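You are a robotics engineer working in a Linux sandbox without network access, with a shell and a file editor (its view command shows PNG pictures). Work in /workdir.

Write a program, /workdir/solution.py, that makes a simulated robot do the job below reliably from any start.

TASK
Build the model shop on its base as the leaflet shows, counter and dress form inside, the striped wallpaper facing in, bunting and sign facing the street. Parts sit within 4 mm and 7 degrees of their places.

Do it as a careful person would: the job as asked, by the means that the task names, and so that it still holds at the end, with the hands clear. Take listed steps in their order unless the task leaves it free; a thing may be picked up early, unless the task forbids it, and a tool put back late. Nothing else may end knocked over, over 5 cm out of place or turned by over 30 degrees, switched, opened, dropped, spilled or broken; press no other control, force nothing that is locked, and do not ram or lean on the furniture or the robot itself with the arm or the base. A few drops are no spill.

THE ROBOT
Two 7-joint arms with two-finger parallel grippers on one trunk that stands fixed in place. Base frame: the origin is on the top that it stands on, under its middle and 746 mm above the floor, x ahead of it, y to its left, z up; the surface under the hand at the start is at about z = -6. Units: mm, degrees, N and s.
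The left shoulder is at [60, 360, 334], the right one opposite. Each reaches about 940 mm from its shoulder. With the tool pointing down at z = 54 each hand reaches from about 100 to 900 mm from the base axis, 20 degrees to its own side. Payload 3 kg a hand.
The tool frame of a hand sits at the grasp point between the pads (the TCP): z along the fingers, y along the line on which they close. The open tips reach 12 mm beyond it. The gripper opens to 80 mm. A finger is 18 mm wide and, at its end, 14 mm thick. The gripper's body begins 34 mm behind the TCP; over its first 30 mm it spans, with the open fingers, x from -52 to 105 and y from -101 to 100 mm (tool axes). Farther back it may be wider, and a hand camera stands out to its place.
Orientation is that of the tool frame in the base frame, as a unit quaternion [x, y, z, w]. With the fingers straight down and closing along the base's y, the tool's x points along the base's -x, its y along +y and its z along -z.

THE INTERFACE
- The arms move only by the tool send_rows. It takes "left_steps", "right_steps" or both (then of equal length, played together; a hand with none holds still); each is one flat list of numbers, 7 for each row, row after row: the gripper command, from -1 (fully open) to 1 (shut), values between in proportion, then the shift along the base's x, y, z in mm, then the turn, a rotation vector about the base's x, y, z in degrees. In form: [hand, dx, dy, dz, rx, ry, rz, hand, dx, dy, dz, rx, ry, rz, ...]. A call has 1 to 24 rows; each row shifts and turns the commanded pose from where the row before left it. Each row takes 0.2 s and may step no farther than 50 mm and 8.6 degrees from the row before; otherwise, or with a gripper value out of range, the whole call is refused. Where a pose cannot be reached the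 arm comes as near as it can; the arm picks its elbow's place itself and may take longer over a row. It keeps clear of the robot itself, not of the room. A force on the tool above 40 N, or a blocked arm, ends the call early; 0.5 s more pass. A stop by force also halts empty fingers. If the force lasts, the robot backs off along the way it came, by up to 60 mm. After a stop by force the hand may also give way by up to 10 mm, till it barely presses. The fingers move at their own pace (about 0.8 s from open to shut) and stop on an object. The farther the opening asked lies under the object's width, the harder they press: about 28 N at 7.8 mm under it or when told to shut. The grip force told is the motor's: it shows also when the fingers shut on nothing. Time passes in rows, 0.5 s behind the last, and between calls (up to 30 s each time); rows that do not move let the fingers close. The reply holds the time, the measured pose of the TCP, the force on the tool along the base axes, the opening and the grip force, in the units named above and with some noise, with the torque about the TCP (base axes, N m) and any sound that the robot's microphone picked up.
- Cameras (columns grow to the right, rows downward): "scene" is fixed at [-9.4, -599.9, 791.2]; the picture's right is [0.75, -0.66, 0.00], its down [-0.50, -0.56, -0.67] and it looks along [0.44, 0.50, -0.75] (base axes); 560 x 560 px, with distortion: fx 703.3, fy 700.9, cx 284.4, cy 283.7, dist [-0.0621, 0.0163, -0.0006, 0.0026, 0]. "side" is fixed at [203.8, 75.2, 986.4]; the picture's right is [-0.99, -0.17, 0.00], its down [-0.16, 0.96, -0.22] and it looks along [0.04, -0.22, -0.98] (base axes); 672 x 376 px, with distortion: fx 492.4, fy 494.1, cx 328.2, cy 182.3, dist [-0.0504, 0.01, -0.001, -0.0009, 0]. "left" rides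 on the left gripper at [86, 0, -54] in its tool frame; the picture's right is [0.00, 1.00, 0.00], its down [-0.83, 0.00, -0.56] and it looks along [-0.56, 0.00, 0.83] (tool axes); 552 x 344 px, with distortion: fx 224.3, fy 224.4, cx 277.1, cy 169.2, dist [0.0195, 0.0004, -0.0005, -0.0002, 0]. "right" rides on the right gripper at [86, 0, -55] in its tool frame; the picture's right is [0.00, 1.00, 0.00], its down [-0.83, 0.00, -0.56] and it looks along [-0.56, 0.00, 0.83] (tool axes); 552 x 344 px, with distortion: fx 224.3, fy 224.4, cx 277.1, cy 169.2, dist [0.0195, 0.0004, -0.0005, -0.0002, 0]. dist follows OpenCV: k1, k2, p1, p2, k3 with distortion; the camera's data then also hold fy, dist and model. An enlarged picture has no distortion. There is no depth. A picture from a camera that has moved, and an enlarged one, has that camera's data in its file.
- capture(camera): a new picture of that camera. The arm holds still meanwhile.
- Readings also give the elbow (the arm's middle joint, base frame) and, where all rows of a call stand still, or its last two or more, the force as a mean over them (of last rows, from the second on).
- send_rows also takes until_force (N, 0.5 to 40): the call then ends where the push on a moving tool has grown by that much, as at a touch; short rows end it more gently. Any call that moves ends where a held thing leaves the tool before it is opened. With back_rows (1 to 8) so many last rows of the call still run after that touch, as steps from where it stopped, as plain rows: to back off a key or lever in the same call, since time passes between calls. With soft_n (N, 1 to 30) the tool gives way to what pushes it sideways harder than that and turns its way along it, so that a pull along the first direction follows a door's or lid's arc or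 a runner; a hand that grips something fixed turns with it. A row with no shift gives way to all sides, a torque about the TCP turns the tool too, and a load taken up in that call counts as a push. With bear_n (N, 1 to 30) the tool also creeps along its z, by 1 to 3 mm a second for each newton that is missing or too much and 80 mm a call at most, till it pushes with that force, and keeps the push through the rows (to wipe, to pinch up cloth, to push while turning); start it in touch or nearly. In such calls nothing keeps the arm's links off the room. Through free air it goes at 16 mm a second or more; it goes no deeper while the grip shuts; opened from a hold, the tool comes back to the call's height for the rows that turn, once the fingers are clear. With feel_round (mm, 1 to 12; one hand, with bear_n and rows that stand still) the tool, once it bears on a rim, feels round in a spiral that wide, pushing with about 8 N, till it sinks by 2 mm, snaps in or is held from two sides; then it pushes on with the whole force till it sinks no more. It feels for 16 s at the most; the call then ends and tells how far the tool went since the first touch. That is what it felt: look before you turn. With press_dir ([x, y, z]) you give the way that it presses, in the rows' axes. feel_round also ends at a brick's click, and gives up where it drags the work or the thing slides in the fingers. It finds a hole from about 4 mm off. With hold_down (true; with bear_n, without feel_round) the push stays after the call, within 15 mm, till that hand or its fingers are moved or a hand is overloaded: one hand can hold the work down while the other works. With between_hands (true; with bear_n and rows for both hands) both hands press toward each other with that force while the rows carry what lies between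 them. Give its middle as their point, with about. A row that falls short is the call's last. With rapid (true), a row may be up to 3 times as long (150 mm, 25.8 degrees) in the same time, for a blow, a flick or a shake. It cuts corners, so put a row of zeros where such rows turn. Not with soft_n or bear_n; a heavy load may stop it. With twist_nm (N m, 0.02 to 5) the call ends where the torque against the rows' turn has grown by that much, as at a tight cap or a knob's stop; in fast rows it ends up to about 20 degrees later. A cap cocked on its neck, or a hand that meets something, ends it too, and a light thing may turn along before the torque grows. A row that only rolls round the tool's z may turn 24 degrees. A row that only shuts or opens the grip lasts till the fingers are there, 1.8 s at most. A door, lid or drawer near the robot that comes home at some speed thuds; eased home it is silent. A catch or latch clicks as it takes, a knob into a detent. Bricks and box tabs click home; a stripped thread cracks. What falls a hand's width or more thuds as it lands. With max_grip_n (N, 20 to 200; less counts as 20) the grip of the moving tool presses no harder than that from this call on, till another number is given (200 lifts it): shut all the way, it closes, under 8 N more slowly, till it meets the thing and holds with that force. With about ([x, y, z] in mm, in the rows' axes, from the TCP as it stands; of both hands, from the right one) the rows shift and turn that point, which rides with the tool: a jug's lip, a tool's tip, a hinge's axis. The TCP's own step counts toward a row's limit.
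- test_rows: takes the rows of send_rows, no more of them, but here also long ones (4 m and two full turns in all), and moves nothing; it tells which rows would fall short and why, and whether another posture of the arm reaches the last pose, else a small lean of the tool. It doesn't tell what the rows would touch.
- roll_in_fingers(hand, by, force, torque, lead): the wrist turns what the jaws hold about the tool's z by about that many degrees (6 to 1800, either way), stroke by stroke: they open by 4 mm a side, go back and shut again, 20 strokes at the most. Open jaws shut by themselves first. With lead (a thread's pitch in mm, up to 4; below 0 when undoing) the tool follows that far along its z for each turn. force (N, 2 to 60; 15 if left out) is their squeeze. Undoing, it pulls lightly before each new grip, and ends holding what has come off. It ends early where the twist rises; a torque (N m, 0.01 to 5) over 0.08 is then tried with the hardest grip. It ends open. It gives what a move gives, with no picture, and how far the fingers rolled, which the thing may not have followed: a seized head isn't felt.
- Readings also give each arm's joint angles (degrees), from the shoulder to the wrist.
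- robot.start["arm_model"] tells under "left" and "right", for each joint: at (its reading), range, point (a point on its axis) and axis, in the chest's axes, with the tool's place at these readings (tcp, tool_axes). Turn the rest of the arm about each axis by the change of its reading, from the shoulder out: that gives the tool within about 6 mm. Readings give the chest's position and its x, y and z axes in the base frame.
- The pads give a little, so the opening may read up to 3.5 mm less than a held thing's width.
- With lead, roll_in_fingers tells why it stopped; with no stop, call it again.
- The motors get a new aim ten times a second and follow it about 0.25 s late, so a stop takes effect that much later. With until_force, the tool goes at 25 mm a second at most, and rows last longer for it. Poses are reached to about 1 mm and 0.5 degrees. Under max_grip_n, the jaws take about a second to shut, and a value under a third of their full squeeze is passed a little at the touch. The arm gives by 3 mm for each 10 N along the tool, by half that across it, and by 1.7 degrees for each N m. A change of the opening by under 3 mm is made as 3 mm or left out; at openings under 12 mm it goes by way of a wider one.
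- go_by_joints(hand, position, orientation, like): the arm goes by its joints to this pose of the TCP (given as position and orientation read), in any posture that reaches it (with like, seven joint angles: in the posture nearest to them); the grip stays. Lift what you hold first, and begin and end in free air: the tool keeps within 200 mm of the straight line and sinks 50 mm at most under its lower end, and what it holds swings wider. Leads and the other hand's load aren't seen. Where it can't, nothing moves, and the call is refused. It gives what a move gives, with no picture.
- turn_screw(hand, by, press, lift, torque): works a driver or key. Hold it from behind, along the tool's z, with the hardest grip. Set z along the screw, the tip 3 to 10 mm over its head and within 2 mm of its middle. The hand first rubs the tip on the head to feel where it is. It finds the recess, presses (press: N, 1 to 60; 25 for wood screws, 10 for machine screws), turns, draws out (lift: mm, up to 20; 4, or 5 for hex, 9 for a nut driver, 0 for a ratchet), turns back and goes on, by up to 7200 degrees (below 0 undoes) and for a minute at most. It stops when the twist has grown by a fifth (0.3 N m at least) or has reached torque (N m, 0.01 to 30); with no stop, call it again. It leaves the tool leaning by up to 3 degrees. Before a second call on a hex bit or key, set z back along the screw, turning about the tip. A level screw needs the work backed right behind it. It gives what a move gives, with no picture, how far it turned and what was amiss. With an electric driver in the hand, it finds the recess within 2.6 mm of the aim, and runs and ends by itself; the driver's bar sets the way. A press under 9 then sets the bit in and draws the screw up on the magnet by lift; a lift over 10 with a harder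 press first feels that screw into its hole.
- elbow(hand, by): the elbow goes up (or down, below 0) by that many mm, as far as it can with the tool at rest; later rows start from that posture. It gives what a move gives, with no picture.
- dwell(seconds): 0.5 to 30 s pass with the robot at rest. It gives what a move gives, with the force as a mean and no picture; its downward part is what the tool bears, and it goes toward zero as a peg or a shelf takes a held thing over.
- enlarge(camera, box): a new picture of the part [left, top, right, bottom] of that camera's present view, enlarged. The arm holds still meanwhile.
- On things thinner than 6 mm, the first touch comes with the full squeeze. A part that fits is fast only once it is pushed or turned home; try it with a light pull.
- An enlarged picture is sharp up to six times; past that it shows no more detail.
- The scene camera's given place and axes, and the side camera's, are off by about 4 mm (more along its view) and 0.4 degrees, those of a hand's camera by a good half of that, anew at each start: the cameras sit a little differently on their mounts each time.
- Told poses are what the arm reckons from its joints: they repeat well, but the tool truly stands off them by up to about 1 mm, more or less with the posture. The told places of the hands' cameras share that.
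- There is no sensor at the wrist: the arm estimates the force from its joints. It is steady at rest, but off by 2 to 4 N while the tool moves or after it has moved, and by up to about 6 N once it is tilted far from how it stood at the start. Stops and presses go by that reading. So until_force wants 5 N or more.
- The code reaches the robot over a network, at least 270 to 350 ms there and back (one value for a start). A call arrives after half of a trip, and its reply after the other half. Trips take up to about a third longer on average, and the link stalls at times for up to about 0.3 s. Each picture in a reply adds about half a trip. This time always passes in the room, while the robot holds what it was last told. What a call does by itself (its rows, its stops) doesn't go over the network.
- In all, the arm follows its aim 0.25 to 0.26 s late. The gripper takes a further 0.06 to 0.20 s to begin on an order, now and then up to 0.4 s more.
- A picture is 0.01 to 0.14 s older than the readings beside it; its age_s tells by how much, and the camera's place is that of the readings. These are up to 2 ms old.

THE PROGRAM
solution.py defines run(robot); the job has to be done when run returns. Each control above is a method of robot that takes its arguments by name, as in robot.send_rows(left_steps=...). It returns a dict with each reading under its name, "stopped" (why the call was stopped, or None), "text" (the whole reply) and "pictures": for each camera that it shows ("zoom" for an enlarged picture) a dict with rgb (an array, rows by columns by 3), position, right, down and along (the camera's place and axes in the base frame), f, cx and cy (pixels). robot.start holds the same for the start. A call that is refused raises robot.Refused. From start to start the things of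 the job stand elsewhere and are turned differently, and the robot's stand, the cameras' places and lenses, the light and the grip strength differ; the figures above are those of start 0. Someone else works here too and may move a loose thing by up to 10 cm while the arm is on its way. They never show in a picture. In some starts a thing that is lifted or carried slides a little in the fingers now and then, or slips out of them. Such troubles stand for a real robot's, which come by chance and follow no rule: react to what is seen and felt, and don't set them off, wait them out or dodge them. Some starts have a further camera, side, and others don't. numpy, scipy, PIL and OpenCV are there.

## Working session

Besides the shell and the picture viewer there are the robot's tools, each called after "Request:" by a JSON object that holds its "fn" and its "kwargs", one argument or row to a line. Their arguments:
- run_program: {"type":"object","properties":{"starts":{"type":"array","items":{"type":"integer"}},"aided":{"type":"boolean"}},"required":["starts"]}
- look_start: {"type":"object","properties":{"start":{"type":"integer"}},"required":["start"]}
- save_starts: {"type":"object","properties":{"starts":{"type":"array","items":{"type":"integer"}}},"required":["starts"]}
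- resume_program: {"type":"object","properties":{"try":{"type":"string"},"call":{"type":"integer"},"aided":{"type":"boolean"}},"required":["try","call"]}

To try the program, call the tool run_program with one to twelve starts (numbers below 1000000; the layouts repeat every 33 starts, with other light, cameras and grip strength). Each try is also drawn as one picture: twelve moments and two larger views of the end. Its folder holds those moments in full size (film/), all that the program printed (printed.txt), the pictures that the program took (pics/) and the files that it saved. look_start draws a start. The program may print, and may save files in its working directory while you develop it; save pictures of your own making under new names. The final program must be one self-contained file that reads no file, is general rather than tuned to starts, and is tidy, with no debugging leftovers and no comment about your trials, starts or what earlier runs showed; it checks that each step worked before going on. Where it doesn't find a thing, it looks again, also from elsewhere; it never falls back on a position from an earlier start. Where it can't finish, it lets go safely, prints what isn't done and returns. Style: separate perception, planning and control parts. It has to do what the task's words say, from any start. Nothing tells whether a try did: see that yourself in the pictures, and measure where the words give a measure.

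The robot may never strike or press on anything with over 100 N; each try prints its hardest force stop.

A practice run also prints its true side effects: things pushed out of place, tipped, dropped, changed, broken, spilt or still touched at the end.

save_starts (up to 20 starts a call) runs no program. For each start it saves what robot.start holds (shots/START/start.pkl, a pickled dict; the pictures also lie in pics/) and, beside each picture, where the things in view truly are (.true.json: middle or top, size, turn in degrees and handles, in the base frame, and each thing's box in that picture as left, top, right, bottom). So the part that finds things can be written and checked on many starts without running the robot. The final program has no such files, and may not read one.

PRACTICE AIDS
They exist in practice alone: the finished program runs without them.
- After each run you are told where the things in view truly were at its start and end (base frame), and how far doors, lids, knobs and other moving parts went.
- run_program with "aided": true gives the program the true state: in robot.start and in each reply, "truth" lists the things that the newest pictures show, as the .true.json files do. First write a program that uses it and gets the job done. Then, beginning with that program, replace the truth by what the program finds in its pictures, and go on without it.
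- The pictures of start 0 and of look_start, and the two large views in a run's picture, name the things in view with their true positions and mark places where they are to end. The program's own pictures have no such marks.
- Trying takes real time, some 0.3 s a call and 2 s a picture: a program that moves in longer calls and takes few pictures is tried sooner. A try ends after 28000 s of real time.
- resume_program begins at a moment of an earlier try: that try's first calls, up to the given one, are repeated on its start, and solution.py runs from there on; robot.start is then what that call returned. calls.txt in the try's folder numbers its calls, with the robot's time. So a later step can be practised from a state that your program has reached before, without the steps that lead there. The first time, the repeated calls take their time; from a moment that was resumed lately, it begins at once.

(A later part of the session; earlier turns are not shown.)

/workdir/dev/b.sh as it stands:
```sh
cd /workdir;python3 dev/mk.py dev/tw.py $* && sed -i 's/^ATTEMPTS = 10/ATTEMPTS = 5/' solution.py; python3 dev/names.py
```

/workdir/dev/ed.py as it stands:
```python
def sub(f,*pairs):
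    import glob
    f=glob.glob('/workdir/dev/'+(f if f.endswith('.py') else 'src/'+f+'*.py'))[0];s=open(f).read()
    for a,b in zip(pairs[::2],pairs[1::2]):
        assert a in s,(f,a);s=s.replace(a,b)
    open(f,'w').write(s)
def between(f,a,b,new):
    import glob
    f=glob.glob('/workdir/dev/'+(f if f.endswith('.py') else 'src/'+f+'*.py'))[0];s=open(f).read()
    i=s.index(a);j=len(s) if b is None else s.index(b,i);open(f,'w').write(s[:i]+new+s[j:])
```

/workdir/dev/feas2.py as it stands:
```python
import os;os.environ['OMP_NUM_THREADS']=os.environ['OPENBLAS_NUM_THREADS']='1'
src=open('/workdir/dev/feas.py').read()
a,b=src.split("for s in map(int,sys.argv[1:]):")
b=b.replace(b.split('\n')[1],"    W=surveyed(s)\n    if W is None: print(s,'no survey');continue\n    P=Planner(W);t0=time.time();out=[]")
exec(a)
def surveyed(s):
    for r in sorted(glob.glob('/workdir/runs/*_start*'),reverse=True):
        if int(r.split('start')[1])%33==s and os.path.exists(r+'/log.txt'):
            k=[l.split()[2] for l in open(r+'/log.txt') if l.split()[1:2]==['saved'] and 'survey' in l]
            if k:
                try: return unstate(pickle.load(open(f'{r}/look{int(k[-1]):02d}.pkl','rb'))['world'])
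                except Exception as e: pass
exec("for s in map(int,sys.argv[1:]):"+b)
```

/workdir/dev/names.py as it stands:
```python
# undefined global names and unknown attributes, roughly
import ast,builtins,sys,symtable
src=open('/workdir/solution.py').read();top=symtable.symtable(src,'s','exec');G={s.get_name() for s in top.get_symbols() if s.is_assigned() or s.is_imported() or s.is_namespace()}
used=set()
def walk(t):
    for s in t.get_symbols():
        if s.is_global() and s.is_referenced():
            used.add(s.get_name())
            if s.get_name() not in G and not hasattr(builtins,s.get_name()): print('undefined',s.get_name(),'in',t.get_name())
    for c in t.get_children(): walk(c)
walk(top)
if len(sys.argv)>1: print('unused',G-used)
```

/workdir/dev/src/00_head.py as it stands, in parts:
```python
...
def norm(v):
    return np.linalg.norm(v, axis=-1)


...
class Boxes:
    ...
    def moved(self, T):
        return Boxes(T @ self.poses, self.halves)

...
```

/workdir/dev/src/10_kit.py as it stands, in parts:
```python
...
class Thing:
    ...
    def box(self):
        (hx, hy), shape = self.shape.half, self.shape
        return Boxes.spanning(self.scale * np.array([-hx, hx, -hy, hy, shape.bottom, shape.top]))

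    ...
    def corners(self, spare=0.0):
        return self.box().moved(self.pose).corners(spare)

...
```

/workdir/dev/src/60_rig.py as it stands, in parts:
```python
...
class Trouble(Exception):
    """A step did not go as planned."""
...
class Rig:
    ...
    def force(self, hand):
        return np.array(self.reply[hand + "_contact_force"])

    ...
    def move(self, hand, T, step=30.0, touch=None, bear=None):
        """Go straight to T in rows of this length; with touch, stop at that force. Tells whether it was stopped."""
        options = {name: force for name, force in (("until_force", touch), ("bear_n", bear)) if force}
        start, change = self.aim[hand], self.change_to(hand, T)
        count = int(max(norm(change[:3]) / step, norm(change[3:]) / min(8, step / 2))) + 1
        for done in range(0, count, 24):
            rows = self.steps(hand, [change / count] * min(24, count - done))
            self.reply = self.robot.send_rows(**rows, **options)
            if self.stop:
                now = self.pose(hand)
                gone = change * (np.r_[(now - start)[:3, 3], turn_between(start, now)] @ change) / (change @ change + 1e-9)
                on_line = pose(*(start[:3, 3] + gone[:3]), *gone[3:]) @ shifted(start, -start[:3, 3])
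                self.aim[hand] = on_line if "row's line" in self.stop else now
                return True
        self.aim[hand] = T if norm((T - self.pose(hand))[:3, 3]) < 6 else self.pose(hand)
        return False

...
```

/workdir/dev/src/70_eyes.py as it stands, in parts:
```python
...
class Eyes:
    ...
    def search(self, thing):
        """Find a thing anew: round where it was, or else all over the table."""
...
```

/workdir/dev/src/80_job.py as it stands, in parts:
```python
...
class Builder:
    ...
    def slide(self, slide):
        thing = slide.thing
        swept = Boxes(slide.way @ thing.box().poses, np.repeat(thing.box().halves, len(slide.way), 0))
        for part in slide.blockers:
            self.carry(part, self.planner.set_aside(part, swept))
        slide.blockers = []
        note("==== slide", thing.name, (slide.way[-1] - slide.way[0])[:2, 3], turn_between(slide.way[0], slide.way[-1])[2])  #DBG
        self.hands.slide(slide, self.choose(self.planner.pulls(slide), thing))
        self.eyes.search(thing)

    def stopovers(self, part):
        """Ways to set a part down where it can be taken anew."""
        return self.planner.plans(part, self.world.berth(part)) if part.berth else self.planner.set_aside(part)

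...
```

```bash
cd /workdir && cat > tmp/e.py <<'E'
exec(open('/workdir/dev/ed.py').read())
sub('60','''        """Go straight to T in rows of this length; with touch, stop at that force. Tells whether it was stopped."""
        options = {name: force for name, force in (("until_force", touch), ("bear_n", bear)) if force}
''','''        """Go straight to T in rows of this length. Tells whether it was stopped.

        touch is a force at which to stop, bear one with which to press down on the way.
        """
        options = {"until_force": touch} if touch else {"bear_n": bear, "press_dir": [0, 0, -1]} if bear else {}
''')
sub('80','''        self.eyes.search(thing)

    def stopovers''','''        self.eyes.search(thing)
        if norm(thing.corners() - thing.box().moved(slide.way[0]).corners()).max() < 8:
            raise Trouble(f"the {thing.name} does not slide")

    def stopovers''')
E
python3 tmp/e.py; bash dev/b.sh; (python3 dev/feas2.py $(seq 0 2 32) > tmp/f0.txt 2>&1 & python3 dev/feas2.py $(seq 1 2 32) > tmp/f1.txt 2>&1; wait); sort -n tmp/f0.txt tmp/f1.txt
```

```text
0 10s [1.0]
1 22s counter:r-12/1.0+5.6 [43.8] slide base[100.  75.]105 ->2.8 12s aside(chimney r-30/4.9+1.7) middle pot:r-40/2.2+2.1
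2 12s [11.0] slide base[25. 75.]-90 ->1.4 4s left pot:l30/3.7+0.9
3 17s aside(counter r-58/4.3+2.1) [6.6] slide base[-25.  25.]-120 ->0.9 5s
4 11s [4.4] slide base[50.  0.]-30 ->0.3 3s
5 21s counter:r-22/2.8+2.3 [36.5] slide base[75. 25.]105 ->1.6 10s sign:r-12/0.7+4.7 left pot:r30/1.8+3.0
6 22s [21.1] slide base[50.  0.]-60 ->1.8 5s aside(left pot r-40/3.4+1.8) middle pot:r-40/1.7+2.5
7 22s [5.3] slide base[25. 25.]15 ->1.6 9s NOASIDE(stand) slide stand[-35.   1.]0 left pot:l40/1.7+1.3 middle pot:l30/2.0+2.0
8 23s [7.2] slide base[ 0. 50.]-120 ->1.5 8s hem aside(roof r-12/2.7+0.4) aside(middle pot l-12/1.5+0.2)
9 17s NOASIDE(counter) slide counter[34. -6.]0 counter:r-40/3.2+1.8 [4.3] slide base[25. 25.]-60 ->0.7 4s middle pot:r30/1.6+2.7
10 13s [3.4] roof:r-22/0.4+4.3 aside(chimney r-58/2.0+2.1) left pot:r-22/0.8+4.7 middle pot:r30/1.1+3.0
11 6s [3.1] roof:r-22/2.5+1.6 left pot:r40/0.5+2.2 middle pot:l30/2.1+2.5
12 22s [5.3] slide base[25.  0.]-105 ->1.3 13s left pot:l-12/0.8+6.8 middle pot:r30/2.0+2.4
13 10s [4.0] slide base[0. 0.]-120 ->0.9 4s roof:l30/2.4+2.7
14 30s [7.1] aside(roof r12/0.6+0.6) slide base[0. 0.]-75 ->1.8 15s chimney:r-30/4.1+2.3 aside(left pot r-58/2.0+1.8) aside(middle pot r-50/2.0+1.8)
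15 6s [1.9]
16 17s aside(counter r-30/3.9+2.0) [45.2] slide base[100.  50.]90 ->1.4 6s
17 24s [24.3] aside(roof r0/0.5+0.2) slide base[75. 50.]-60 ->1.8 12s hem aside(left pot l30/1.5+0.5) middle pot:r-40/1.7+1.9
18 11s [2.1]
19 27s [31.6] aside(roof r0/0.7+0.2) slide base[125.  75.]120 ->1.3 12s stand:r30/5.1+0.4 lamp:r40/1.2+2.4
20 no survey
21 13s [3.8] slide base[-25.   0.]-105 ->1.0 7s middle pot:l30/4.8+1.6
22 27s [3.9] slide base[ 0. 50.]-105 ->0.8 7s NOASIDE(roof) aside(middle pot r-12/0.7+0.4) slide roof[-32.  14.]0 roof:r30/3.2+3.6 left pot:l30/3.5+0.7
23 13s [2.4]
24 17s [7.2] slide base[50.  0.]-60 ->1.4 6s hem aside(roof r0/0.2+0.2) aside(chimney r-40/4.4+1.7) aside(middle pot r-58/5.1+1.8)
25 9s [1.2]
26 15s [25.7] slide base[ 0. 25.]-120 ->1.2 5s hem aside(left pot r-58/4.7+1.7)
27 16s [4.0] aside(roof r0/0.6+0.5) slide base[ 50. -25.]-75 ->0.9 7s hem aside(chimney l22/1.8+0.4)
28 no survey
29 no survey
30 no survey
31 no survey
32 no survey
```

Request:
{"fn": "run_program", "kwargs": {
  "starts": [24,28,29,30,31,32],
  "aided": true
}}

```text
start 24: the program ran to its end; ended at 1323 s after 751 calls; force stops 0; side effects: none; picture: runs/039_start24/film.png
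truly, at the start (base frame, mm): shop base middle [301.0, -247.0, 6.0], turned -89.0 degrees; shop counter middle [73.0, -219.0, 15.0], turned -146.0 degrees; dress form stand middle [485.0, -210.0, 21.0], turned 161.0 degrees; dress form middle [329.0, -404.0, 16.0], turned -125.0 degrees; long shop wall middle [458.0, 30.0, 45.0], turned -75.0 degrees; short shop wall middle [311.0, 38.0, 45.0], turned -75.0 degrees; short shop wall middle [381.0, -39.0, 45.0], turned -75.0 degrees; gate panel middle [357.0, 45.0, 45.0], turned -75.0 degrees; window panel middle [413.0, 18.0, 45.0], turned -75.0 degrees; shop roof middle [467.0, -327.0, 8.0], turned 44.0 degrees; shop sign middle [269.0, 16.0, 21.0], turned -75.0 degrees; chimney middle [147.0, -494.0, 16.0], turned 146.0 degrees; rose pot middle [191.0, -168.0, 15.0], turned 65.0 degrees; rose pot middle [150.0, -450.0, 15.0], turned 163.0 degrees; street lamp middle [291.0, -64.0, 48.0], turned -75.0 degrees; book page middle [382.0, -610.0, 12.0], turned -90.0 degrees
truly, at the end (base frame, mm): shop base middle [352.0, -246.0, 6.0], turned -147.0 degrees; shop counter middle [392.0, -251.0, 20.0], turned -147.0 degrees; dress form stand middle [339.0, -279.0, 27.0], turned -143.0 degrees; dress form middle [339.0, -279.0, 52.0], turned -102.0 degrees; long shop wall middle [378.0, -287.0, 45.0], turned -147.0 degrees; short shop wall middle [427.0, -224.0, 45.0], turned 123.0 degrees; short shop wall middle [301.0, -306.0, 45.0], turned -56.0 degrees; gate panel middle [391.0, -216.0, 45.0], turned -147.0 degrees; window panel middle [326.0, -259.0, 45.0], turned -147.0 degrees; shop roof middle [365.0, -264.0, 90.0], turned -147.0 degrees; shop sign middle [366.0, -243.0, 107.0], turned -147.0 degrees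; chimney middle [323.0, -304.0, 107.0], turned -146.0 degrees; rose pot middle [346.0, -205.0, 20.0], turned -169.0 degrees; rose pot middle [398.0, -171.0, 20.0], turned -32.0 degrees; street lamp middle [263.0, -257.0, 48.0], turned 48.0 degrees; spacer strip middle [194.0, -713.0, 11.0], turned 0.0 degrees
BAD [] 0

start 28: the program ran to its end; ended at 2617 s after 1417 calls; force stops 0; side effects: none; picture: runs/039_start28/film.png
truly, at the start (base frame, mm): shop base middle [239.0, -374.0, 1.0], turned 173.0 degrees; shop counter middle [460.0, -564.0, 10.0], turned 145.0 degrees; dress form stand middle [112.0, -154.0, 16.0], turned 155.0 degrees; dress form middle [250.0, -269.0, 10.0], turned -25.0 degrees; long shop wall middle [478.0, -133.0, 39.0], turned -114.0 degrees; short shop wall middle [371.0, -36.0, 39.0], turned -114.0 degrees; short shop wall middle [375.0, -138.0, 39.0], turned -114.0 degrees; gate panel middle [410.0, -59.0, 39.0], turned -114.0 degrees; window panel middle [436.0, -115.0, 39.0], turned -114.0 degrees; shop roof middle [367.0, -267.0, 3.0], turned -7.0 degrees; shop sign middle [325.0, -27.0, 16.0], turned -114.0 degrees; rose pot middle [329.0, -514.0, 9.0], turned -120.0 degrees; rose pot middle [374.0, -336.0, 9.0], turned 131.0 degrees; street lamp middle [292.0, -101.0, 42.0], turned -114.0 degrees; wall rack middle [394.0, -96.0, 1.0], turned -114.0 degrees; pearl stud middle [498.0, 108.0, 3.0], turned 85.0 degrees
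truly, at the end (base frame, mm): shop base middle [264.0, -248.0, 1.0], turned 173.0 degrees; shop counter middle [292.0, -278.0, 15.0], turned -7.0 degrees; dress form stand middle [234.0, -265.0, 21.0], turned 100.0 degrees; dress form middle [234.0, -265.0, 46.0], turned 34.0 degrees; long shop wall middle [259.0, -296.0, 39.0], turned 173.0 degrees; short shop wall middle [336.0, -279.0, 39.0], turned 83.0 degrees; short shop wall middle [188.0, -262.0, 39.0], turned -97.0 degrees; gate panel middle [314.0, -251.0, 39.0], turned 173.0 degrees; window panel middle [236.0, -242.0, 39.0], turned 173.0 degrees; shop roof middle [262.0, -271.0, 83.0], turned 173.0 degrees; shop sign middle [276.0, -256.0, 100.0], turned 173.0 degrees; chimney middle [206.0, -274.0, 100.0], turned 173.0 degrees; rose pot middle [287.0, -214.0, 14.0], turned -30.0 degrees; rose pot middle [347.0, -221.0, 14.0], turned -170.0 degrees; street lamp middle [190.0, -201.0, 42.0], turned -6.0 degrees; book cover middle [262.0, -711.0, 7.0], turned -95.0 degrees
Not done, since the window is not where it was. Not seated: window.
BAD [] 0

start 29: the program ran to its end; ended at 1461 s after 850 calls; force stops 0; side effects: none; picture: runs/039_start29/film.png
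truly, at the start (base frame, mm): shop base middle [315.0, -215.0, 5.0], turned -93.0 degrees; shop counter middle [375.0, -363.0, 15.0], turned 35.0 degrees; dress form stand middle [157.0, 108.0, 21.0], turned -174.0 degrees; dress form middle [247.0, -376.0, 15.0], turned 146.0 degrees; long shop wall middle [456.0, -18.0, 46.0], turned -94.0 degrees; short shop wall middle [315.0, 40.0, 46.0], turned -94.0 degrees; short shop wall middle [357.0, -59.0, 46.0], turned -94.0 degrees; gate panel middle [363.0, 32.0, 46.0], turned -94.0 degrees; window panel middle [408.0, -14.0, 46.0], turned -94.0 degrees; shop roof middle [445.0, -236.0, 7.0], turned -91.0 degrees; shop sign middle [267.0, 33.0, 21.0], turned -94.0 degrees; chimney middle [495.0, -123.0, 15.0], turned -143.0 degrees; rose pot middle [469.0, -358.0, 14.0], turned 1.0 degrees; rose pot middle [501.0, -77.0, 14.0], turned 82.0 degrees; street lamp middle [261.0, -52.0, 49.0], turned -94.0 degrees; book page middle [363.0, -610.0, 11.0], turned -94.0 degrees
truly, at the end (base frame, mm): shop base middle [315.0, -215.0, 5.0], turned -93.0 degrees; shop counter middle [345.0, -184.0, 20.0], turned 87.0 degrees; dress form stand middle [335.0, -246.0, 26.0], turned 70.0 degrees; dress form middle [334.0, -246.0, 52.0], turned 138.0 degrees; long shop wall middle [365.0, -218.0, 46.0], turned -93.0 degrees; short shop wall middle [343.0, -138.0, 46.0], turned 176.0 degrees; short shop wall middle [334.0, -294.0, 46.0], turned -3.0 degrees; gate panel middle [314.0, -163.0, 46.0], turned -93.0 degrees; window panel middle [310.0, -244.0, 46.0], turned -93.0 degrees; shop roof middle [338.0, -216.0, 92.0], turned -94.0 degrees; shop sign middle [321.0, -202.0, 110.0], turned -93.0 degrees; chimney middle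 [345.0, -275.0, 109.0], turned 88.0 degrees; rose pot middle [278.0, -193.0, 19.0], turned -177.0 degrees; rose pot middle [281.0, -129.0, 19.0], turned 87.0 degrees; street lamp middle [270.0, -296.0, 49.0], turned 30.0 degrees; spacer strip middle [162.0, -699.0, 9.0], turned -4.0 degrees
BAD [] 0

start 30: the program ran to its end; ended at 1143 s after 638 calls; force stops 0; side effects: none; picture: runs/039_start30/film.png
truly, at the start (base frame, mm): shop base middle [329.0, -118.0, 2.0], turned -75.0 degrees; shop counter middle [210.0, -9.0, 10.0], turned 69.0 degrees; dress form stand middle [191.0, 120.0, 17.0], turned -31.0 degrees; dress form middle [141.0, -105.0, 11.0], turned -159.0 degrees; long shop wall middle [516.0, 159.0, 40.0], turned -69.0 degrees; short shop wall middle [372.0, 153.0, 40.0], turned -69.0 degrees; short shop wall middle [447.0, 84.0, 40.0], turned -69.0 degrees; gate panel middle [416.0, 165.0, 40.0], turned -69.0 degrees; window panel middle [473.0, 143.0, 40.0], turned -69.0 degrees; shop roof middle [500.0, -269.0, 4.0], turned -90.0 degrees; shop sign middle [332.0, 127.0, 17.0], turned -69.0 degrees; chimney middle [455.0, -37.0, 11.0], turned 156.0 degrees; rose pot middle [361.0, -270.0, 10.0], turned -27.0 degrees; rose pot middle [415.0, -337.0, 10.0], turned 129.0 degrees; street lamp middle [361.0, 51.0, 43.0], turned -69.0 degrees; shop leaflet middle [697.0, -118.0, 124.0], turned -84.0 degrees
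truly, at the end (base frame, mm): shop base middle [333.0, -96.0, 2.0], turned 12.0 degrees; shop counter middle [298.0, -76.0, 16.0], turned -169.0 degrees; dress form stand middle [357.0, -70.0, 22.0], turned -87.0 degrees; dress form middle [357.0, -71.0, 46.0], turned -137.0 degrees; long shop wall middle [324.0, -49.0, 40.0], turned 12.0 degrees; short shop wall middle [256.0, -89.0, 40.0], turned -78.0 degrees; short shop wall middle [402.0, -59.0, 40.0], turned 102.0 degrees; gate panel middle [286.0, -110.0, 40.0], turned 12.0 degrees; window panel middle [362.0, -94.0, 40.0], turned 11.0 degrees; shop roof middle [329.0, -76.0, 84.0], turned 11.0 degrees; shop sign middle [320.0, -94.0, 101.0], turned 12.0 degrees; chimney middle [382.0, -55.0, 100.0], turned 102.0 degrees; rose pot middle [323.0, -136.0, 15.0], turned -156.0 degrees; rose pot middle [263.0, -148.0, 15.0], turned -45.0 degrees; street lamp middle [419.0, -118.0, 43.0], turned -139.0 degrees; spacer strip middle [264.0, -731.0, 6.0], turned 3.0 degrees
BAD [('chimney', [0.5, -2.6, -0.9], 0, 0)] 1

start 31: the program ran to its end; ended at 1173 s after 664 calls; force stops 0; side effects: none; picture: runs/039_start31/film.png
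truly, at the start (base frame, mm): shop base middle [283.0, -195.0, 6.0], turned -103.0 degrees; shop counter middle [126.0, -58.0, 15.0], turned 55.0 degrees; dress form stand middle [426.0, -313.0, 21.0], turned 117.0 degrees; dress form middle [166.0, -253.0, 15.0], turned -80.0 degrees; long shop wall middle [372.0, 47.0, 45.0], turned -107.0 degrees; short shop wall middle [252.0, 133.0, 45.0], turned -107.0 degrees; short shop wall middle [269.0, 30.0, 45.0], turned -107.0 degrees; gate panel middle [295.0, 114.0, 45.0], turned -107.0 degrees; window panel middle [328.0, 61.0, 45.0], turned -107.0 degrees; shop roof middle [459.0, -217.0, 8.0], turned -3.0 degrees; shop sign middle [204.0, 137.0, 21.0], turned -107.0 degrees; chimney middle [184.0, -328.0, 15.0], turned 14.0 degrees; rose pot middle [423.0, -364.0, 14.0], turned -90.0 degrees; rose pot middle [352.0, -342.0, 14.0], turned -8.0 degrees; street lamp middle [180.0, 57.0, 48.0], turned -107.0 degrees; shop leaflet middle [658.0, -241.0, 130.0], turned -94.0 degrees
truly, at the end (base frame, mm): shop base middle [333.0, -173.0, 6.0], turned -162.0 degrees; shop counter middle [371.0, -189.0, 20.0], turned 18.0 degrees; dress form stand middle [311.0, -202.0, 26.0], turned 113.0 degrees; dress form middle [311.0, -202.0, 51.0], turned -77.0 degrees; long shop wall middle [348.0, -219.0, 45.0], turned -162.0 degrees; short shop wall middle [412.0, -171.0, 45.0], turned 108.0 degrees; short shop wall middle [268.0, -218.0, 45.0], turned -72.0 degrees; gate panel middle [379.0, -153.0, 45.0], turned -162.0 degrees; window panel middle [304.0, -178.0, 45.0], turned -162.0 degrees; shop roof middle [340.0, -193.0, 90.0], turned -162.0 degrees; shop sign middle [347.0, -173.0, 107.0], turned -162.0 degrees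; chimney middle [289.0, -220.0, 107.0], turned 18.0 degrees; rose pot middle [398.0, -112.0, 19.0], turned -59.0 degrees; rose pot middle [339.0, -131.0, 19.0], turned 97.0 degrees; street lamp middle [243.0, -160.0, 48.0], turned 153.0 degrees; book back board middle [291.0, -738.0, 21.0], turned -94.0 degrees
BAD [] 0

start 32: the program ran to its end; ended at 1116 s after 643 calls; force stops 0; side effects: none; picture: runs/039_start32/film.png
truly, at the start (base frame, mm): shop base middle [285.0, -138.0, 4.0], turned 91.0 degrees; shop counter middle [158.0, -100.0, 12.0], turned 178.0 degrees; dress form stand middle [157.0, -218.0, 18.0], turned 129.0 degrees; dress form middle [268.0, -293.0, 13.0], turned -20.0 degrees; long shop wall middle [329.0, 156.0, 40.0], turned -55.0 degrees; short shop wall middle [199.0, 118.0, 40.0], turned -55.0 degrees; short shop wall middle [283.0, 72.0, 40.0], turned -55.0 degrees; gate panel middle [237.0, 139.0, 40.0], turned -55.0 degrees; window panel middle [294.0, 132.0, 40.0], turned -55.0 degrees; shop roof middle [468.0, -225.0, 6.0], turned 108.0 degrees; shop sign middle [169.0, 86.0, 18.0], turned -55.0 degrees; chimney middle [368.0, -252.0, 13.0], turned 20.0 degrees; rose pot middle [207.0, -276.0, 12.0], turned -175.0 degrees; rose pot middle [196.0, -339.0, 12.0], turned 38.0 degrees; street lamp middle [213.0, 23.0, 43.0], turned -55.0 degrees; shop leaflet middle [647.0, -148.0, 124.0], turned -88.0 degrees
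truly, at the end (base frame, mm): shop base middle [287.0, -138.0, 4.0], turned 92.0 degrees; shop counter middle [264.0, -168.0, 17.0], turned -88.0 degrees; dress form stand middle [267.0, -113.0, 23.0], turned 144.0 degrees; dress form middle [267.0, -112.0, 46.0], turned 45.0 degrees; long shop wall middle [243.0, -140.0, 40.0], turned 92.0 degrees; short shop wall middle [269.0, -208.0, 40.0], turned 2.0 degrees; short shop wall middle [263.0, -70.0, 40.0], turned -178.0 degrees; gate panel middle [292.0, -184.0, 40.0], turned 92.0 degrees; window panel middle [289.0, -112.0, 40.0], turned 92.0 degrees; shop roof middle [266.0, -139.0, 81.0], turned 92.0 degrees; shop sign middle [282.0, -150.0, 97.0], turned 92.0 degrees; chimney middle [255.0, -87.0, 96.0], turned 92.0 degrees; rose pot middle [325.0, -211.0, 16.0], turned -49.0 degrees; rose pot middle [322.0, -154.0, 16.0], turned 3.0 degrees; street lamp middle [320.0, -63.0, 43.0], turned -42.0 degrees; spacer strip middle [213.0, -703.0, 9.0], turned 5.0 degrees
BAD [] 0
```

```bash
cd /workdir && python3 dev/lg.py '039_*'; grep -n "centre\|END" runs/039_start30/log.txt; grep -n "confirm window\|TROUBLE" runs/039_start28/log.txt | head -30
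```

```text
# 039_start24
 CAL (-3,-5,5 t0) c3 E:left 1.01 t1
186 counter left 5.3 L22.0: <UNREACHED left hand would fall short: row 6 (row 6: the arm would meet the robot's body; s> <left hand does not reach [ 72. -218. 30.]>
230 counter left 8.3 L22.0: <UNREACHED left hand would fall short: row 6 (row 6: the arm would meet the robot's body; s> <left hand does not reach [ 72. -218. 30.]>
# 039_start28
 CAL (2,2,-0 t0) S:coun 0.71/0.53 c3 E:coun 1.06 t0 c4 E:left 1.01 t0 S:midd 0.76/0.48 S:chim 0.77/0.52
218 counter right 5.9 L30.0: ^265 p9 p8 p8 p0
1306 middle pot right 5.3 L30.0: ^1323 S p-0 [196_win 0.36/35] c:wind0.36 <window LOST> w8 c9 E:wind 0.79 t22 (-12,2,-87 t0) c10 E:wind 0.40 t81 (117,118,45 t0) c11 E:wind 0.50 t2 (79,138,7 t0) c12 E:wind 0.64 t88 (125,52,40 t0) a13 c14 E:wind 0.62 t5 (-136,-508,1 t0) c15 E:wind 0.63 t1 (-158,384,6 t0) c16 E:wind 0.62 t13 (-145,-544,-4 t0) c17 E:wind 0.64 t13 (-143,-525,-3 t0) <window LOST> w18 c19 E:wind 0.79 t2 (-18,2,-86 t0) c20 E:wind 0.35 t68 (126,143
1968 window left 0.7 L0 to rack: [197_win 0.39/65 (-20,2,-86 t0)] <window LOST> w28 c29 E:wind 0.41 t102 (116,101,34 t0) c30 E:wind 0.64 t88 (125,52,40 t0) c31 E:wind 0.51 t1 (79,130,7 t0) c32 E:wind 0.57 t34 (59,109,14 t0) a33 c34 E:wind 0.62 t13 (-140,-501,2 t0) c35 E:wind 0.63 t13 (-143,-527,-4 t0) c36 E:wind 0.63 t12 (-142,-525,-5 t0) c37 E:wind 0.62 t4 (-134,-484,-7 t0) <window LOST> w38 c39 E:wind 0.55 t1 (-201,-127,-9 t0) c40 E:wind 0.56 t2 (-199,-1
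# 039_start29
 CAL (-2,-3,4 t0) c3 E:left 1.10 t0
172 counter right 1.6 L-12.0: ^220 p9 p11 p10 p11 p10 p0
430 dress form left 2.5 L22 to stand: [045_dre 0.87/138 (-3,-0,-3 t0)] ^452 p-0
479 long wall left 0.7 L0.0: ^493 [057_lon 0.67/58 (-1,1,-13 t0)] [059_lon 0.45/58 (-0,1,-13 t0)] p12 [061_lon 0.60/58 (-0,0,-13 t0)] S <long wall has slid in fingers>
695 gate left 0.6 L0.0: ^709 DROP715 <gate LOST> w5 c6 E:gate 1.01 t81 f-0.28 f+0.01
780 rescue gate right 1.2 4.2 [ 4. 0. 43.]: ^801
805 handover gate left 4.3:
1063 lamp left 2.4 L0.0: ^1079 p11 [177_lam 0.79/116 (1,1,-3 t1)] p11 p-0
1270 middle pot left 5 L30.0: [205_mid 0.77/116 (-2,2,-2 t0)] ^1294 p8 <middle pot has slid in fingers>
1328 middle pot left 0.4 L34.7 to None: <NOVIEW 1> p-0 [216_mid 0.66/77 (-1,2,-2 t0)] [217_mid 0.69/74 (-1,2,-2 t0)]
1365 middle pot left 8 L30.0: [218_mid 0.74/113 (-1,2,-2 t0)] ^1381 S p-0
# 039_start30
758 gate left 1 L0.0: ^776 p0 [092_cou 0.43/53]
# 039_start31
 CAL (-2,-3,5 t0) c3 E:left 0.98 t0 S:stan 0.78/0.61 c4 E:stan 0.96 t0
285 roof right 1.5 L0 to None: ^313 [017_roo 0.99/137 (1,-2,2 t0)] p-1 [019_roo 1.00/128 (0,-2,2 t0)]
738 gate right 1.3 L0.0: [079_rac 0.80/332 (1,-1,2 t0)] ^762 p0
900 sign right 2.5 L12 to roof: [123_rac 0.81/317 (2,-1,3 t0)] ^926 p8 p0
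# 039_start32
 CAL (-2,1,3 t0) c3 E:left 0.94 t0
245:   915 centre [-0.92  1.61] 0.694
262:   960 centre [-1.07  1.32] 0.37
348:  1140 END counter [0.4 0.4 0. ] 0 1.0
349:  1140 END stand [ 0.4  0.1 -0.1] 0 0.0
350:  1140 END dress form [ 0.2 -0.9 -1.3] 0 0.0
351:  1140 END long wall [ 1.   0.  -0.4] 0 0.0
352:  1140 END left wall [ 0.4  0.5 -0.4] 0 0.0
353:  1140 END right wall [ 0.9 -0.5 -0.4] 0 0.0
354:  1140 END window [ 0.3 -1.  -0.4] 1 1.0
355:  1140 END gate [-0.1 -0.9 -0.4] 2 0.0
356:  1140 END roof [ 0.2 -2.  -0.4] 0 1.0
357:  1140 END chimney [ 0.5 -2.6 -0.9] 0 0.0
358:  1140 END sign [-0.1 -1.4 -0.4] 0 0.0
359:  1140 END lamp [ 0.2 -0.8 -0.4] 0 0.0
360:  1140 END left pot [ 0.   0.3 -1.1] 0 0.0
361:  1140 END middle pot [ 0.2 -0.4 -1.1] 0 0.0
201:   921 confirm window 0.735
245:  1003 confirm window 1.0
374:  1372 confirm window 0.356
375:  1372 TROUBLE the window is not where it was
395:  1656 TROUBLE the window is not where it was
417:  1982 TROUBLE the window is not where it was
436:  2292 TROUBLE the window is not where it was
455:  2596 TROUBLE the window is not where it was
```

```bash
cd /workdir && sed -n 345,378p runs/039_start28/log.txt | cut -c1-150; cat dev/cs.py dev/show.py; cat dev/src/34_find.py
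```

```text
  1306   fit 186_left_pot 0.67/86 [-0.14  0.07  1.26  0.69 -0.75  0.  ] true-est [-1.8  0.6 -1.7] tilt 0
  1306 confirm left pot 0.671
  1306 ==== middle pot right 5.331 lean 30.0 to base
  1314 GO off 7.793 None [ -57.   -5.   29.  151.   -1.   63. -186.] [-49.4, -4.7, 21.1, 150.8, -1.9, 63.4, -185.4]
  1314   fit 187_middle_pot 0.85/106 [ 1.19 -0.    1.21  0.    0.05 -0.  ] true-est [-1.   1.5 -1.6] tilt 0
  1317   fit 188_middle_pot 0.72/244 [-0.59  0.3  -0.05  0.01 -0.01  0.  ] true-est [-0.4  1.2 -0.3] tilt 0
  1320   fit 189_middle_pot 0.70/264 [ 0.58 -0.09  0.1   0.01 -0.03  0.  ] true-est [-1.   1.3 -0.5] tilt 0
  1323 shut 17.7 18.336 [ 1.4 -0.8  1.5]
  1323 lift
  1334   fit 190_middle_pot 0.63/125 [-0.33  0.21 -0.39 -0.48  0.2   0.  ] true-est [-1.2 -1.5 -0.4] tilt 0
  1334   fit 191_base 0.99/64 [ 0.13  0.41  0.6  -0.02 -0.03  0.07] true-est [-1.5  0.5  0.1] tilt 0
  1344 SAG 43.339 56.31
  1344   fit 192_middle_pot 0.73/123 [ 1.08  0.06 -0.32 -0.06 -1.13  0.  ] true-est [-0.9 -0.2 -0.3] tilt 0
  1344   fit 193_base 0.95/114 [-0.29  0.29  0.5  -0.03 -0.03 -0.02] true-est [-1.2  0.2  0.2] tilt 0
  1351   REPLY send_rows ['stopped in row 15 (right hand): the ']
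  1351 pushed 0 6.0 -0.484 [0.04 0.04]
  1356   fit 194_base 1.00/40 [ 0.21 -0.21  0.66 -0.    0.01  0.01] true-est [-1.4  0.4  0.1] tilt 0
  1356   fit 195_middle_pot 0.79/86 [-0.17 -0.16  1.07  1.19 -0.43  0.  ] true-est [-1.1 -0.4 -1.5] tilt 0
  1356 confirm middle pot 0.787
  1372   aligned [-0.23  0.15  0.61  0.    0.   -0.02] 0.752
  1372   aligned [-0.56 -0.47  0.59  0.    0.   -0.03] 0.605
  1372   aligned [-0.17 -0.44  0.52  0.01 -0.   -0.15] 0.756
  1372 confirm counter -1.0
  1372 confirm stand -1.0
  1372 confirm dress form -1.0
  1372 confirm long wall -1.0
  1372 confirm left wall -1.0
  1372 confirm right wall -1.0
  1372   fit 196_window 0.36/35 [ 0.04 -0.07 -0.    0.21  0.24 -0.3 ] true-est [-1.2 -0.1  0.3] tilt 0
  1372 confirm window 0.356
  1372 TROUBLE the window is not where it was
  1391   saved 8 wide
  1418   saved 9 close
  1418 examined window 0.785 21.904 [-11.6   2.  -87.4] tilt 0 !!! tool [ 22.5 -11.4  84.5]
# python3 dev/cs.py RUN:look[:pic] ... -> tiles of the saved pictures
exec(open('/workdir/dev/env.py').read())
ims=[]
for a in sys.argv[1:]:
    r,n,*k=a.split(':');W,P,t,d=look(glob.glob(f'/workdir/runs/{r}/look{int(n):02d}.pkl')[0])
    for i in (map(int,k[0]) if k else range(len(P))):
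        im=draw([],P[i]);s=min(420/im.shape[1],290/im.shape[0]);im=cv2.resize(im,None,fx=s,fy=s,interpolation=cv2.INTER_AREA)
        cv2.putText(im,f'{a} {d["name"]}',(4,12),0,.4,(255,0,255),1,cv2.LINE_AA);ims.append(im)
sv(tile(ims,3))
exec(open('/workdir/dev/env.py').read())
S=shots(glob.glob('/workdir/runs/'+sys.argv[1]+'*')[0]);ims=[]
for a in sys.argv[2:]:
    ks=list(map(int,a.split('+')));p=S[ks[0]][1]
    im=draw([S[ks[0]][0]],p,S[ks[0]][2]).copy()
    for k in ks[1:]:
        o=draw([S[k][0]],p,S[k][2]);m=(o!=draw([],p)).any(-1);im[m]=o[m]
    cv2.putText(im,a+' '+S[ks[0]][0].name,(4,14),0,.5,(255,0,255),1,cv2.LINE_AA);ims.append(im)
sv(tile(ims,3 if len(ims)>4 or len(ims)==3 else 2))

# =============================================================================
# Perception: finding things
# =============================================================================

FAINT_EDGE = 0.01
OUTLINE_POINTS = 48
BATCH = 30000
ON_LEVEL, ANY_WAY = np.array([1, 1, 0, 0, 0, 1]), np.ones(6)
ARM_ERROR = (0.5, 0.5, 0.5, 0, 0, 0)
PRINT_CONTRAST = 0.04
# How far, in radians about x, y and z, a part may lean from a stance: on a corner, or on one of its edges.
LEAN_SPREADS = [(0.15, 0.15, 0), (0.6, 0.6, 0), (0.6, 0, 0), (0, 0.6, 0)]
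SPHERE = np.array([(np.sqrt(1 - z * z) * np.cos(2.4 * k), np.sqrt(1 - z * z) * np.sin(2.4 * k), z)
                   for k, z in enumerate(np.linspace(-1, 1, 300))], np.float32)


def stitched(tiles):
    """One picture from enlarged parts of the same view."""
    focal = tiles[0].focal
    low = np.min([-tile.centre * focal / tile.focal for tile in tiles], 0)
    high = np.max([(tile.size - tile.centre) * focal / tile.focal for tile in tiles], 0)
    whole = copy.copy(tiles[0])
    whole.centre, whole.size = -low, (high - low).astype(int)
    rays = np.float32((np.stack(np.meshgrid(*map(np.arange, whole.size)), -1) - whole.centre) / focal)
    total = weight = 1e-6
    for tile in tiles:
        pixels = rays * np.float32(tile.focal) + np.float32(tile.centre)
        share = np.clip(np.minimum(pixels + 1, np.float32(tile.size) - pixels), 0, 30).prod(-1)[..., None]
        total, weight = total + share * tile.sample(tile.rgb, pixels), weight + share
    whole.rgb = np.round(total / weight).astype(np.uint8)
    return whole


def best_first(sightings):
    return sorted(sightings, key=first, reverse=True)


def ranking(scores, places):
    """Indices from the best score down, with a handicap for each better one at nearly the same place."""
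    cells = np.floor(places / 25) @ (1000, 1)
    order = np.lexsort((-scores, cells))
    rivals = np.arange(len(order)) - np.searchsorted(cells[order], cells[order])
    return order[np.argsort(0.03 * np.log1p(rivals) - scores[order])]


@cache
def outline(shape, direction):
    """Short pieces of the edges that are seen from one of the SPHERE's directions: their starts, then their ends."""
    edges = edges_facing(shape, 500 * SPHERE[direction])
    spread = np.cumsum(norm(np.cross(edges.along, SPHERE[direction])))
    edges = edges[np.searchsorted(spread, (np.arange(OUTLINE_POINTS) + 0.5) * spread[-1] / OUTLINE_POINTS)]
    return np.float32(np.r_[edges.points, edges.points + edges.along])


class Evidence:
    """The edges in a picture of a level, apart from those that known blocks hide or explain.

    Each pixel holds the cosine and sine of twice its edge's direction, by the edge's clearness, so that
    clutter without a common direction sums to nothing.
    """

    def __init__(self, picture, level, known):
        self.picture, self.camera, self.blurred = picture, picture.camera, {}
        self.density = picture.focal / norm(picture.on_level(picture.size / 2, level) - self.camera[:3, 3])
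        slopes = (np.gradient(np.log(colour + 0.02)) for colour in cv2.split(picture.smooth_light()))
        edges = sum((down - 1j * right) ** 2 for down, right in slopes) / 3
        slope = np.sqrt(np.abs(edges)) + 1e-6
        ridge = np.maximum(slope - cv2.GaussianBlur(slope, (0, 0), 3.0), 0) ** 2
        edges *= ridge / (cv2.dilate(ridge, np.ones((3, 3))) + FAINT_EDGE ** 2) / slope ** 2
        coarse = np.dstack(np.meshgrid(*(np.linspace(2, end - 3, int(end / self.density / 2.5)) for end in picture.size)))
        hiders = picture.robot + known
        hidden = [hiders.hide(self.camera[:3, 3], row, 1) for row in picture.on_level(coarse, level)]
        self.open = cv2.resize(1 - np.float32(hidden), tuple(picture.size))
        self.edges = np.dstack([edges.real, edges.imag]).astype(np.float32) * self.open[..., None]

    def field(self, blur):
        """The edges, spread by that many mm, and as a third channel whether the view is open."""
        if blur not in self.blurred:
            self.blurred, spread = {}, max(blur * self.density, 1.0)
            edges = cv2.GaussianBlur(self.edges, (0, 0), spread) * np.float32(np.hypot(1.2, spread))
            self.blurred[blur] = np.dstack([edges / np.maximum(norm(edges), 1)[..., None], self.open])
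        return self.blurred[blur]

    def votes(self, thing, poses, blur):
        """For each pose, how much of the thing's outline lies on edges, and how much of it is in view."""
        seen = np.float32(inverse(self.camera) @ poses)
        turns, origins = seen[:, :3, :3], seen[:, None, :3, 3]
        eyes = -(origins @ turns)[:, 0] - thing.box().poses[0, :3, 3]
        directions, index = np.unique((np.float32(eyes) @ SPHERE.T).argmax(1), return_inverse=True)
        pieces = np.array([outline(thing.shape, k) for k in directions])
        points = np.float32(pieces * thing.scale)[index] @ turns.transpose(0, 2, 1) + origins
        starts, ends = np.split((points[..., 0] + 1j * points[..., 1]) / np.maximum(points[..., 2], 1), 2, axis=1)
        pixels = np.complex64(starts * self.picture.focal + complex(*self.picture.centre))
        along = (ends - starts) ** 2
        found = cv2.remap(self.field(blur), pixels.real, pixels.imag, cv2.INTER_NEAREST)
        agree = (found[..., 0] * along.real + found[..., 1] * along.imag) / (np.abs(along) + 1e-12)
        return agree.mean(1), found[..., 2].mean(1)

    def colours(self, points):
        """The sum of the colours at each row of points, as far as they are in view."""
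        pixels = self.picture.project(points)
        shown = self.picture.inside(pixels) * self.picture.sample(self.open, pixels)
        return (self.picture.sample(self.picture.rgb, pixels) * shown[..., None]).sum(1)


@cache
def stances(shape):
    """The turns at which a shape can rest on a level; upright first."""
    points = shape.rings.reshape(-1, 3) - (shape.top + shape.bottom) / 2 * UP
    found = [np.eye(4)]
    for axis in np.eye(3)[:1 if shape.round else 2]:
        tilts = [pose(0, 0, 0, *axis * angle) for angle in range(190 if shape.round else 360)]
        heights = np.array([-apply(tilt, points)[:, 2].min() for tilt in tilts])
        found += [tilts[k] for k in range(8, len(tilts) - 8) if heights[k] <= heights[k - 8:k + 9].min()]
    return np.array(found)


def settled(shape, T):
    """The pose, taken to a stance if it is near one; a round shape is spun so that its x is level."""
    down = T[:3, :3] @ max(stances(shape)[:, 2, :3], key=lambda up: up @ T[2, :3])
    middle, tilt = pose(*apply(T, (shape.top + shape.bottom) / 2 * UP)), angle_between(down, UP)
    if np.radians(tilt) * max(shape.top, *shape.half) < 3:
        T = middle @ pose(0, 0, 0, *unit(np.cross(down, UP)) * tilt) @ inverse(middle) @ T
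    return T @ pose(rz=np.degrees(np.arctan2(-T[2, 0], T[2, 1])) * shape.round)


def print_contrast(part, picture, blockers):
    """The side of a panel that a picture shows, and how strongly pink and pale take turns along it; None if unseen."""
    eye = picture.camera[:3, 3]
    facing = unit(eye - part.middle) @ part.pose[:3, 1]
    along = np.arange(6 - part.shape.half[0], part.shape.half[0] - 6, 0.5)
    heights = part.shape.top - np.arange(4) - (4 if part.shape.top > WALL_HEIGHT else 10)
    points = apply(part.pose, part.scale * np.array([[(x, 2 * np.sign(facing), z) for x in along] for z in heights]))
    pixels = picture.project(points)
    shown = (picture.inside(pixels) & ~(picture.robot + blockers).hide(eye, points, 1)).all(0)
    if abs(facing) < 0.35 or shown.mean() < 0.4:
        return None
    light = picture.sample(picture.smooth_light(), pixels).mean(0)[shown] + 0.01
    redness = np.log(light[:, 0] / light[:, 1])
    return np.sign(facing), np.median(np.abs(redness - ndimage.gaussian_filter1d(redness, 12)))


class Finder:
    """Finds things in a set of pictures."""

    def __init__(self, world, pictures):
        self.world, self.pictures, self.random = world, pictures, np.random.default_rng(0)

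    def strewn(self, thing, turns, area, count):
        """Batches of poses of a thing at rest in an area (two opposite corners), at one of the turns and any heading.

        In every other batch it leans on what it barely overlaps, and does not lie on it.
        """
        random, rim = self.random, thing.shape.rings.reshape(-1, 3) * thing.scale
        relief, probes = self.world.relief(thing), random.dirichlet(np.full(len(rim), 2 / len(rim)), 30) @ rim
        for batch in range(count // BATCH):
            poses = turns[random.integers(len(turns), size=BATCH)]
            poses[:, :3, :3] = Rotation.from_rotvec(random.uniform(0, 2 * np.pi, (BATCH, 1)) * UP).as_matrix() @ poses[:, :3, :3]
            poses[:, :2, 3] = random.uniform(*area, (BATCH, 2)) - poses[:, :2, :3] @ thing.box().poses[0, :3, 3]
            poses[:, 2, 3] = -(poses[:, 2, :3] @ rim.T).min(1)
            points = probes @ poses[:, :3, :3].swapaxes(1, 2) + poses[:, None, :3, 3]
            clear = np.maximum(points[..., 2] - 2 * thing.box().halves.min(), 0)
            rests = np.sort(at_cells(relief, points) - clear)
            poses[:, 2, 3] += np.maximum(rests[:, -5 if batch % 2 else -1], self.world.table)
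            yield poses

    def likeness(self, thing, poses, evidence, blur):
        """How well the pictures bear out each pose of a thing, with the largest of its riders."""
        riders = sorted(self.world.riders(thing), key=lambda part: -part.shape.half[0])[:3]
        votes = np.zeros((2, len(poses)))
        for member in [thing, *riders]:
            own = poses if member is thing else poses @ self.world.offset(member, thing)
            for view in evidence:
                near = np.flatnonzero(view.picture.inside(view.picture.project(own[:, :3, 3]), -300))
                for start in range(0, len(near), 4000):
                    chunk = near[start:start + 4000]
                    votes[:, chunk] += view.votes(member, own[chunk], blur)
        return votes[0] / (votes[1] + 0.3 * (1 + len(riders)))

    def possible(self, thing, poses, evidence):
        """Which poses keep out of the other things, and show the thing's hue."""
        others, box = self.world.others(thing), thing.box()
        panels = blocks(part for part in self.world.parts if part.shape.flat and part not in (thing, *self.world.riders(thing)))
        fits = (tool_gap(others, box, poses) > -10) & (panels.distances((poses @ box.poses)[:, :3, 3]) > 0.5).all(1)
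        if thing.shape.hue is not None:
            heights = np.linspace(0.15, 0.85, 6)[:, None] * thing.shape.top * thing.scale
            colours = sum(view.colours(poses[:, None, :3, 3] + heights * poses[:, None, :3, 2]) for view in evidence)
            hue, saturation, _ = cv2.cvtColor(np.float32([colours]), cv2.COLOR_RGB2HSV)[0].T
            fits &= (np.abs(wrap(hue - thing.shape.hue)) < 40) & (saturation > 0.25)
        return fits

    def climb(self, thing, batches, evidence, blur, freedom):
        """The likeliest poses near the given ones that differ from each other, with their likeness; the best first."""
        middle, size = thing.box().poses[0], norm(thing.box().halves[0])
        poses, scores = np.empty((0, 4, 4)), []
        for batch in batches:
            poses, scores = np.r_[poses, batch], np.r_[scores, self.likeness(thing, batch, evidence, blur)]
            order = ranking(scores, (poses @ middle)[:, :2, 3])[:10000]
            poses, scores = poses[order], scores[order]
        if not len(poses) or not len(poses := poses[self.possible(thing, poses, evidence)]):
            return []
        for count, blur in zip(np.geomspace(1500, 100, 15).astype(int), np.geomspace(blur, 1, 3).repeat(5)):
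            trials = np.repeat([poses[:count] @ middle], 10, 0)
            nudges = self.random.normal(0, 0.7 * blur, (9, trials.shape[1], 6)) * freedom
            turns = Rotation.from_rotvec(nudges[..., 3:].reshape(-1, 3) / size).as_matrix()
            trials[1:, :, :3, :3] = turns.reshape(9, -1, 3, 3) @ trials[1:, :, :3, :3]
            trials[1:, :, :3, 3] += nudges[..., :3]
            trials = trials @ inverse(middle)
            scores = self.likeness(thing, trials.reshape(-1, 4, 4), evidence, blur).reshape(10, -1)
            order = ranking(scores.max(0), (trials[0] @ middle)[:, :2, 3])
            poses, scores = trials[scores.argmax(0)[order], order], scores.max(0)[order]
        marks = np.c_[poses[:, :3, 3], size * poses[:, :3, 2], size * poses[:, :3, 0] * bool(thing.shape.holes)]
        distinct = []
        for k in np.flatnonzero(self.possible(thing, poses, evidence)):
            if all(norm(marks[k] - marks[other]) > 10 for other in distinct):
                distinct.append(k)
        return list(zip(scores[distinct], poses[distinct]))

    def fitted(self, thing, T, freedom):
        """(share of its edges that are met, less where most are hidden; pose) of a thing fitted from the pose T."""
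        world = self.world.imagined()
        twin = world.things[thing.name]
        world.move(twin, T)
        blockers, middle = world.blockers(twin), pose(*twin.middle)
        fit = fit_pose(twin, self.pictures, freedom * (3, 3, 3, 6, 6, 6), blockers, (3, 2, 1.2, 1.2), middle)
        fit.met = [met for picture in self.pictures
                   for met in fit_pose(copy.copy(twin), [picture], ARM_ERROR, blockers, (1.5, 0.7), middle).met]
        in_view = sum(map(len, fit.met)) / (sum(len(visible_edges(twin, picture)) for picture in self.pictures) + 1)
        return fit.share * (1 if thing.shape.holes else min(in_view / 0.6, 1)), twin.pose

    def sightings(self, thing, batches, freedom=ANY_WAY, guesses=()):
        """(merit, pose) of where a thing may be, near the poses in the batches or at the guesses; the best first."""
        world, blur = self.world, np.clip(norm(thing.box().halves[0]) / 14, 2, 6)
        known = blocks(part for part in world.parts
                       if part is not thing and not part.shape.holes and part not in world.riders(thing))
        if world.mapped:
            known += world.backdrop
        evidence = [Evidence(picture, world.table, known) for picture in self.pictures]
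        found = []
        for likeness, T in self.climb(thing, batches if evidence else [], evidence, blur, freedom)[:8] + [(0, T) for T in guesses]:
            share, T = self.fitted(thing, T, freedom)
            found.append((share + max(likeness, *self.likeness(thing, T[None], evidence, 1.0)) / 2, T))
        return best_first(found)

    def upright(self, thing, area):
        return self.sightings(thing, self.strewn(thing, stances(thing.shape)[:1], area, 150000), ON_LEVEL)

    def anyhow(self, thing, area, count=270000, guesses=()):
        """Sightings of a thing that may stand, lie, lean or stick in one of its holes."""
        HOOK({60000: "close", 270000: "wide", 810000: "all"}[count], self, self.pictures, thing, area)  #DBG
        if not isinstance(thing, Part):
            return self.upright(thing, area)
        level = stances(thing.shape)
        leaning = level[self.random.integers(len(level), size=20000)]
        tilts = self.random.normal(0, self.random.choice(LEAN_SPREADS, len(leaning)))
        leaning[:, :3, :3] = Rotation.from_rotvec(tilts).as_matrix() @ leaning[:, :3, :3]
        found = best_first(self.sightings(thing, self.strewn(thing, level, area, count), ON_LEVEL)
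                           + self.sightings(thing, self.strewn(thing, leaning, area, 2 * count)))
        guesses = [*guesses, *(goal.pose(goal.turns[0]) for goal in self.world.sockets(thing))]
        end_for_end = pose(z=(thing.shape.top + TAB * thing.shape.flat) * thing.scale, rx=180)
        seeds = [*guesses, *(T @ turn for _, T in found[:5] for turn in (np.eye(4), end_for_end))]
        return best_first(found + self.sightings(thing, [np.repeat([T], 20, 0) for T in seeds], guesses=guesses))
```

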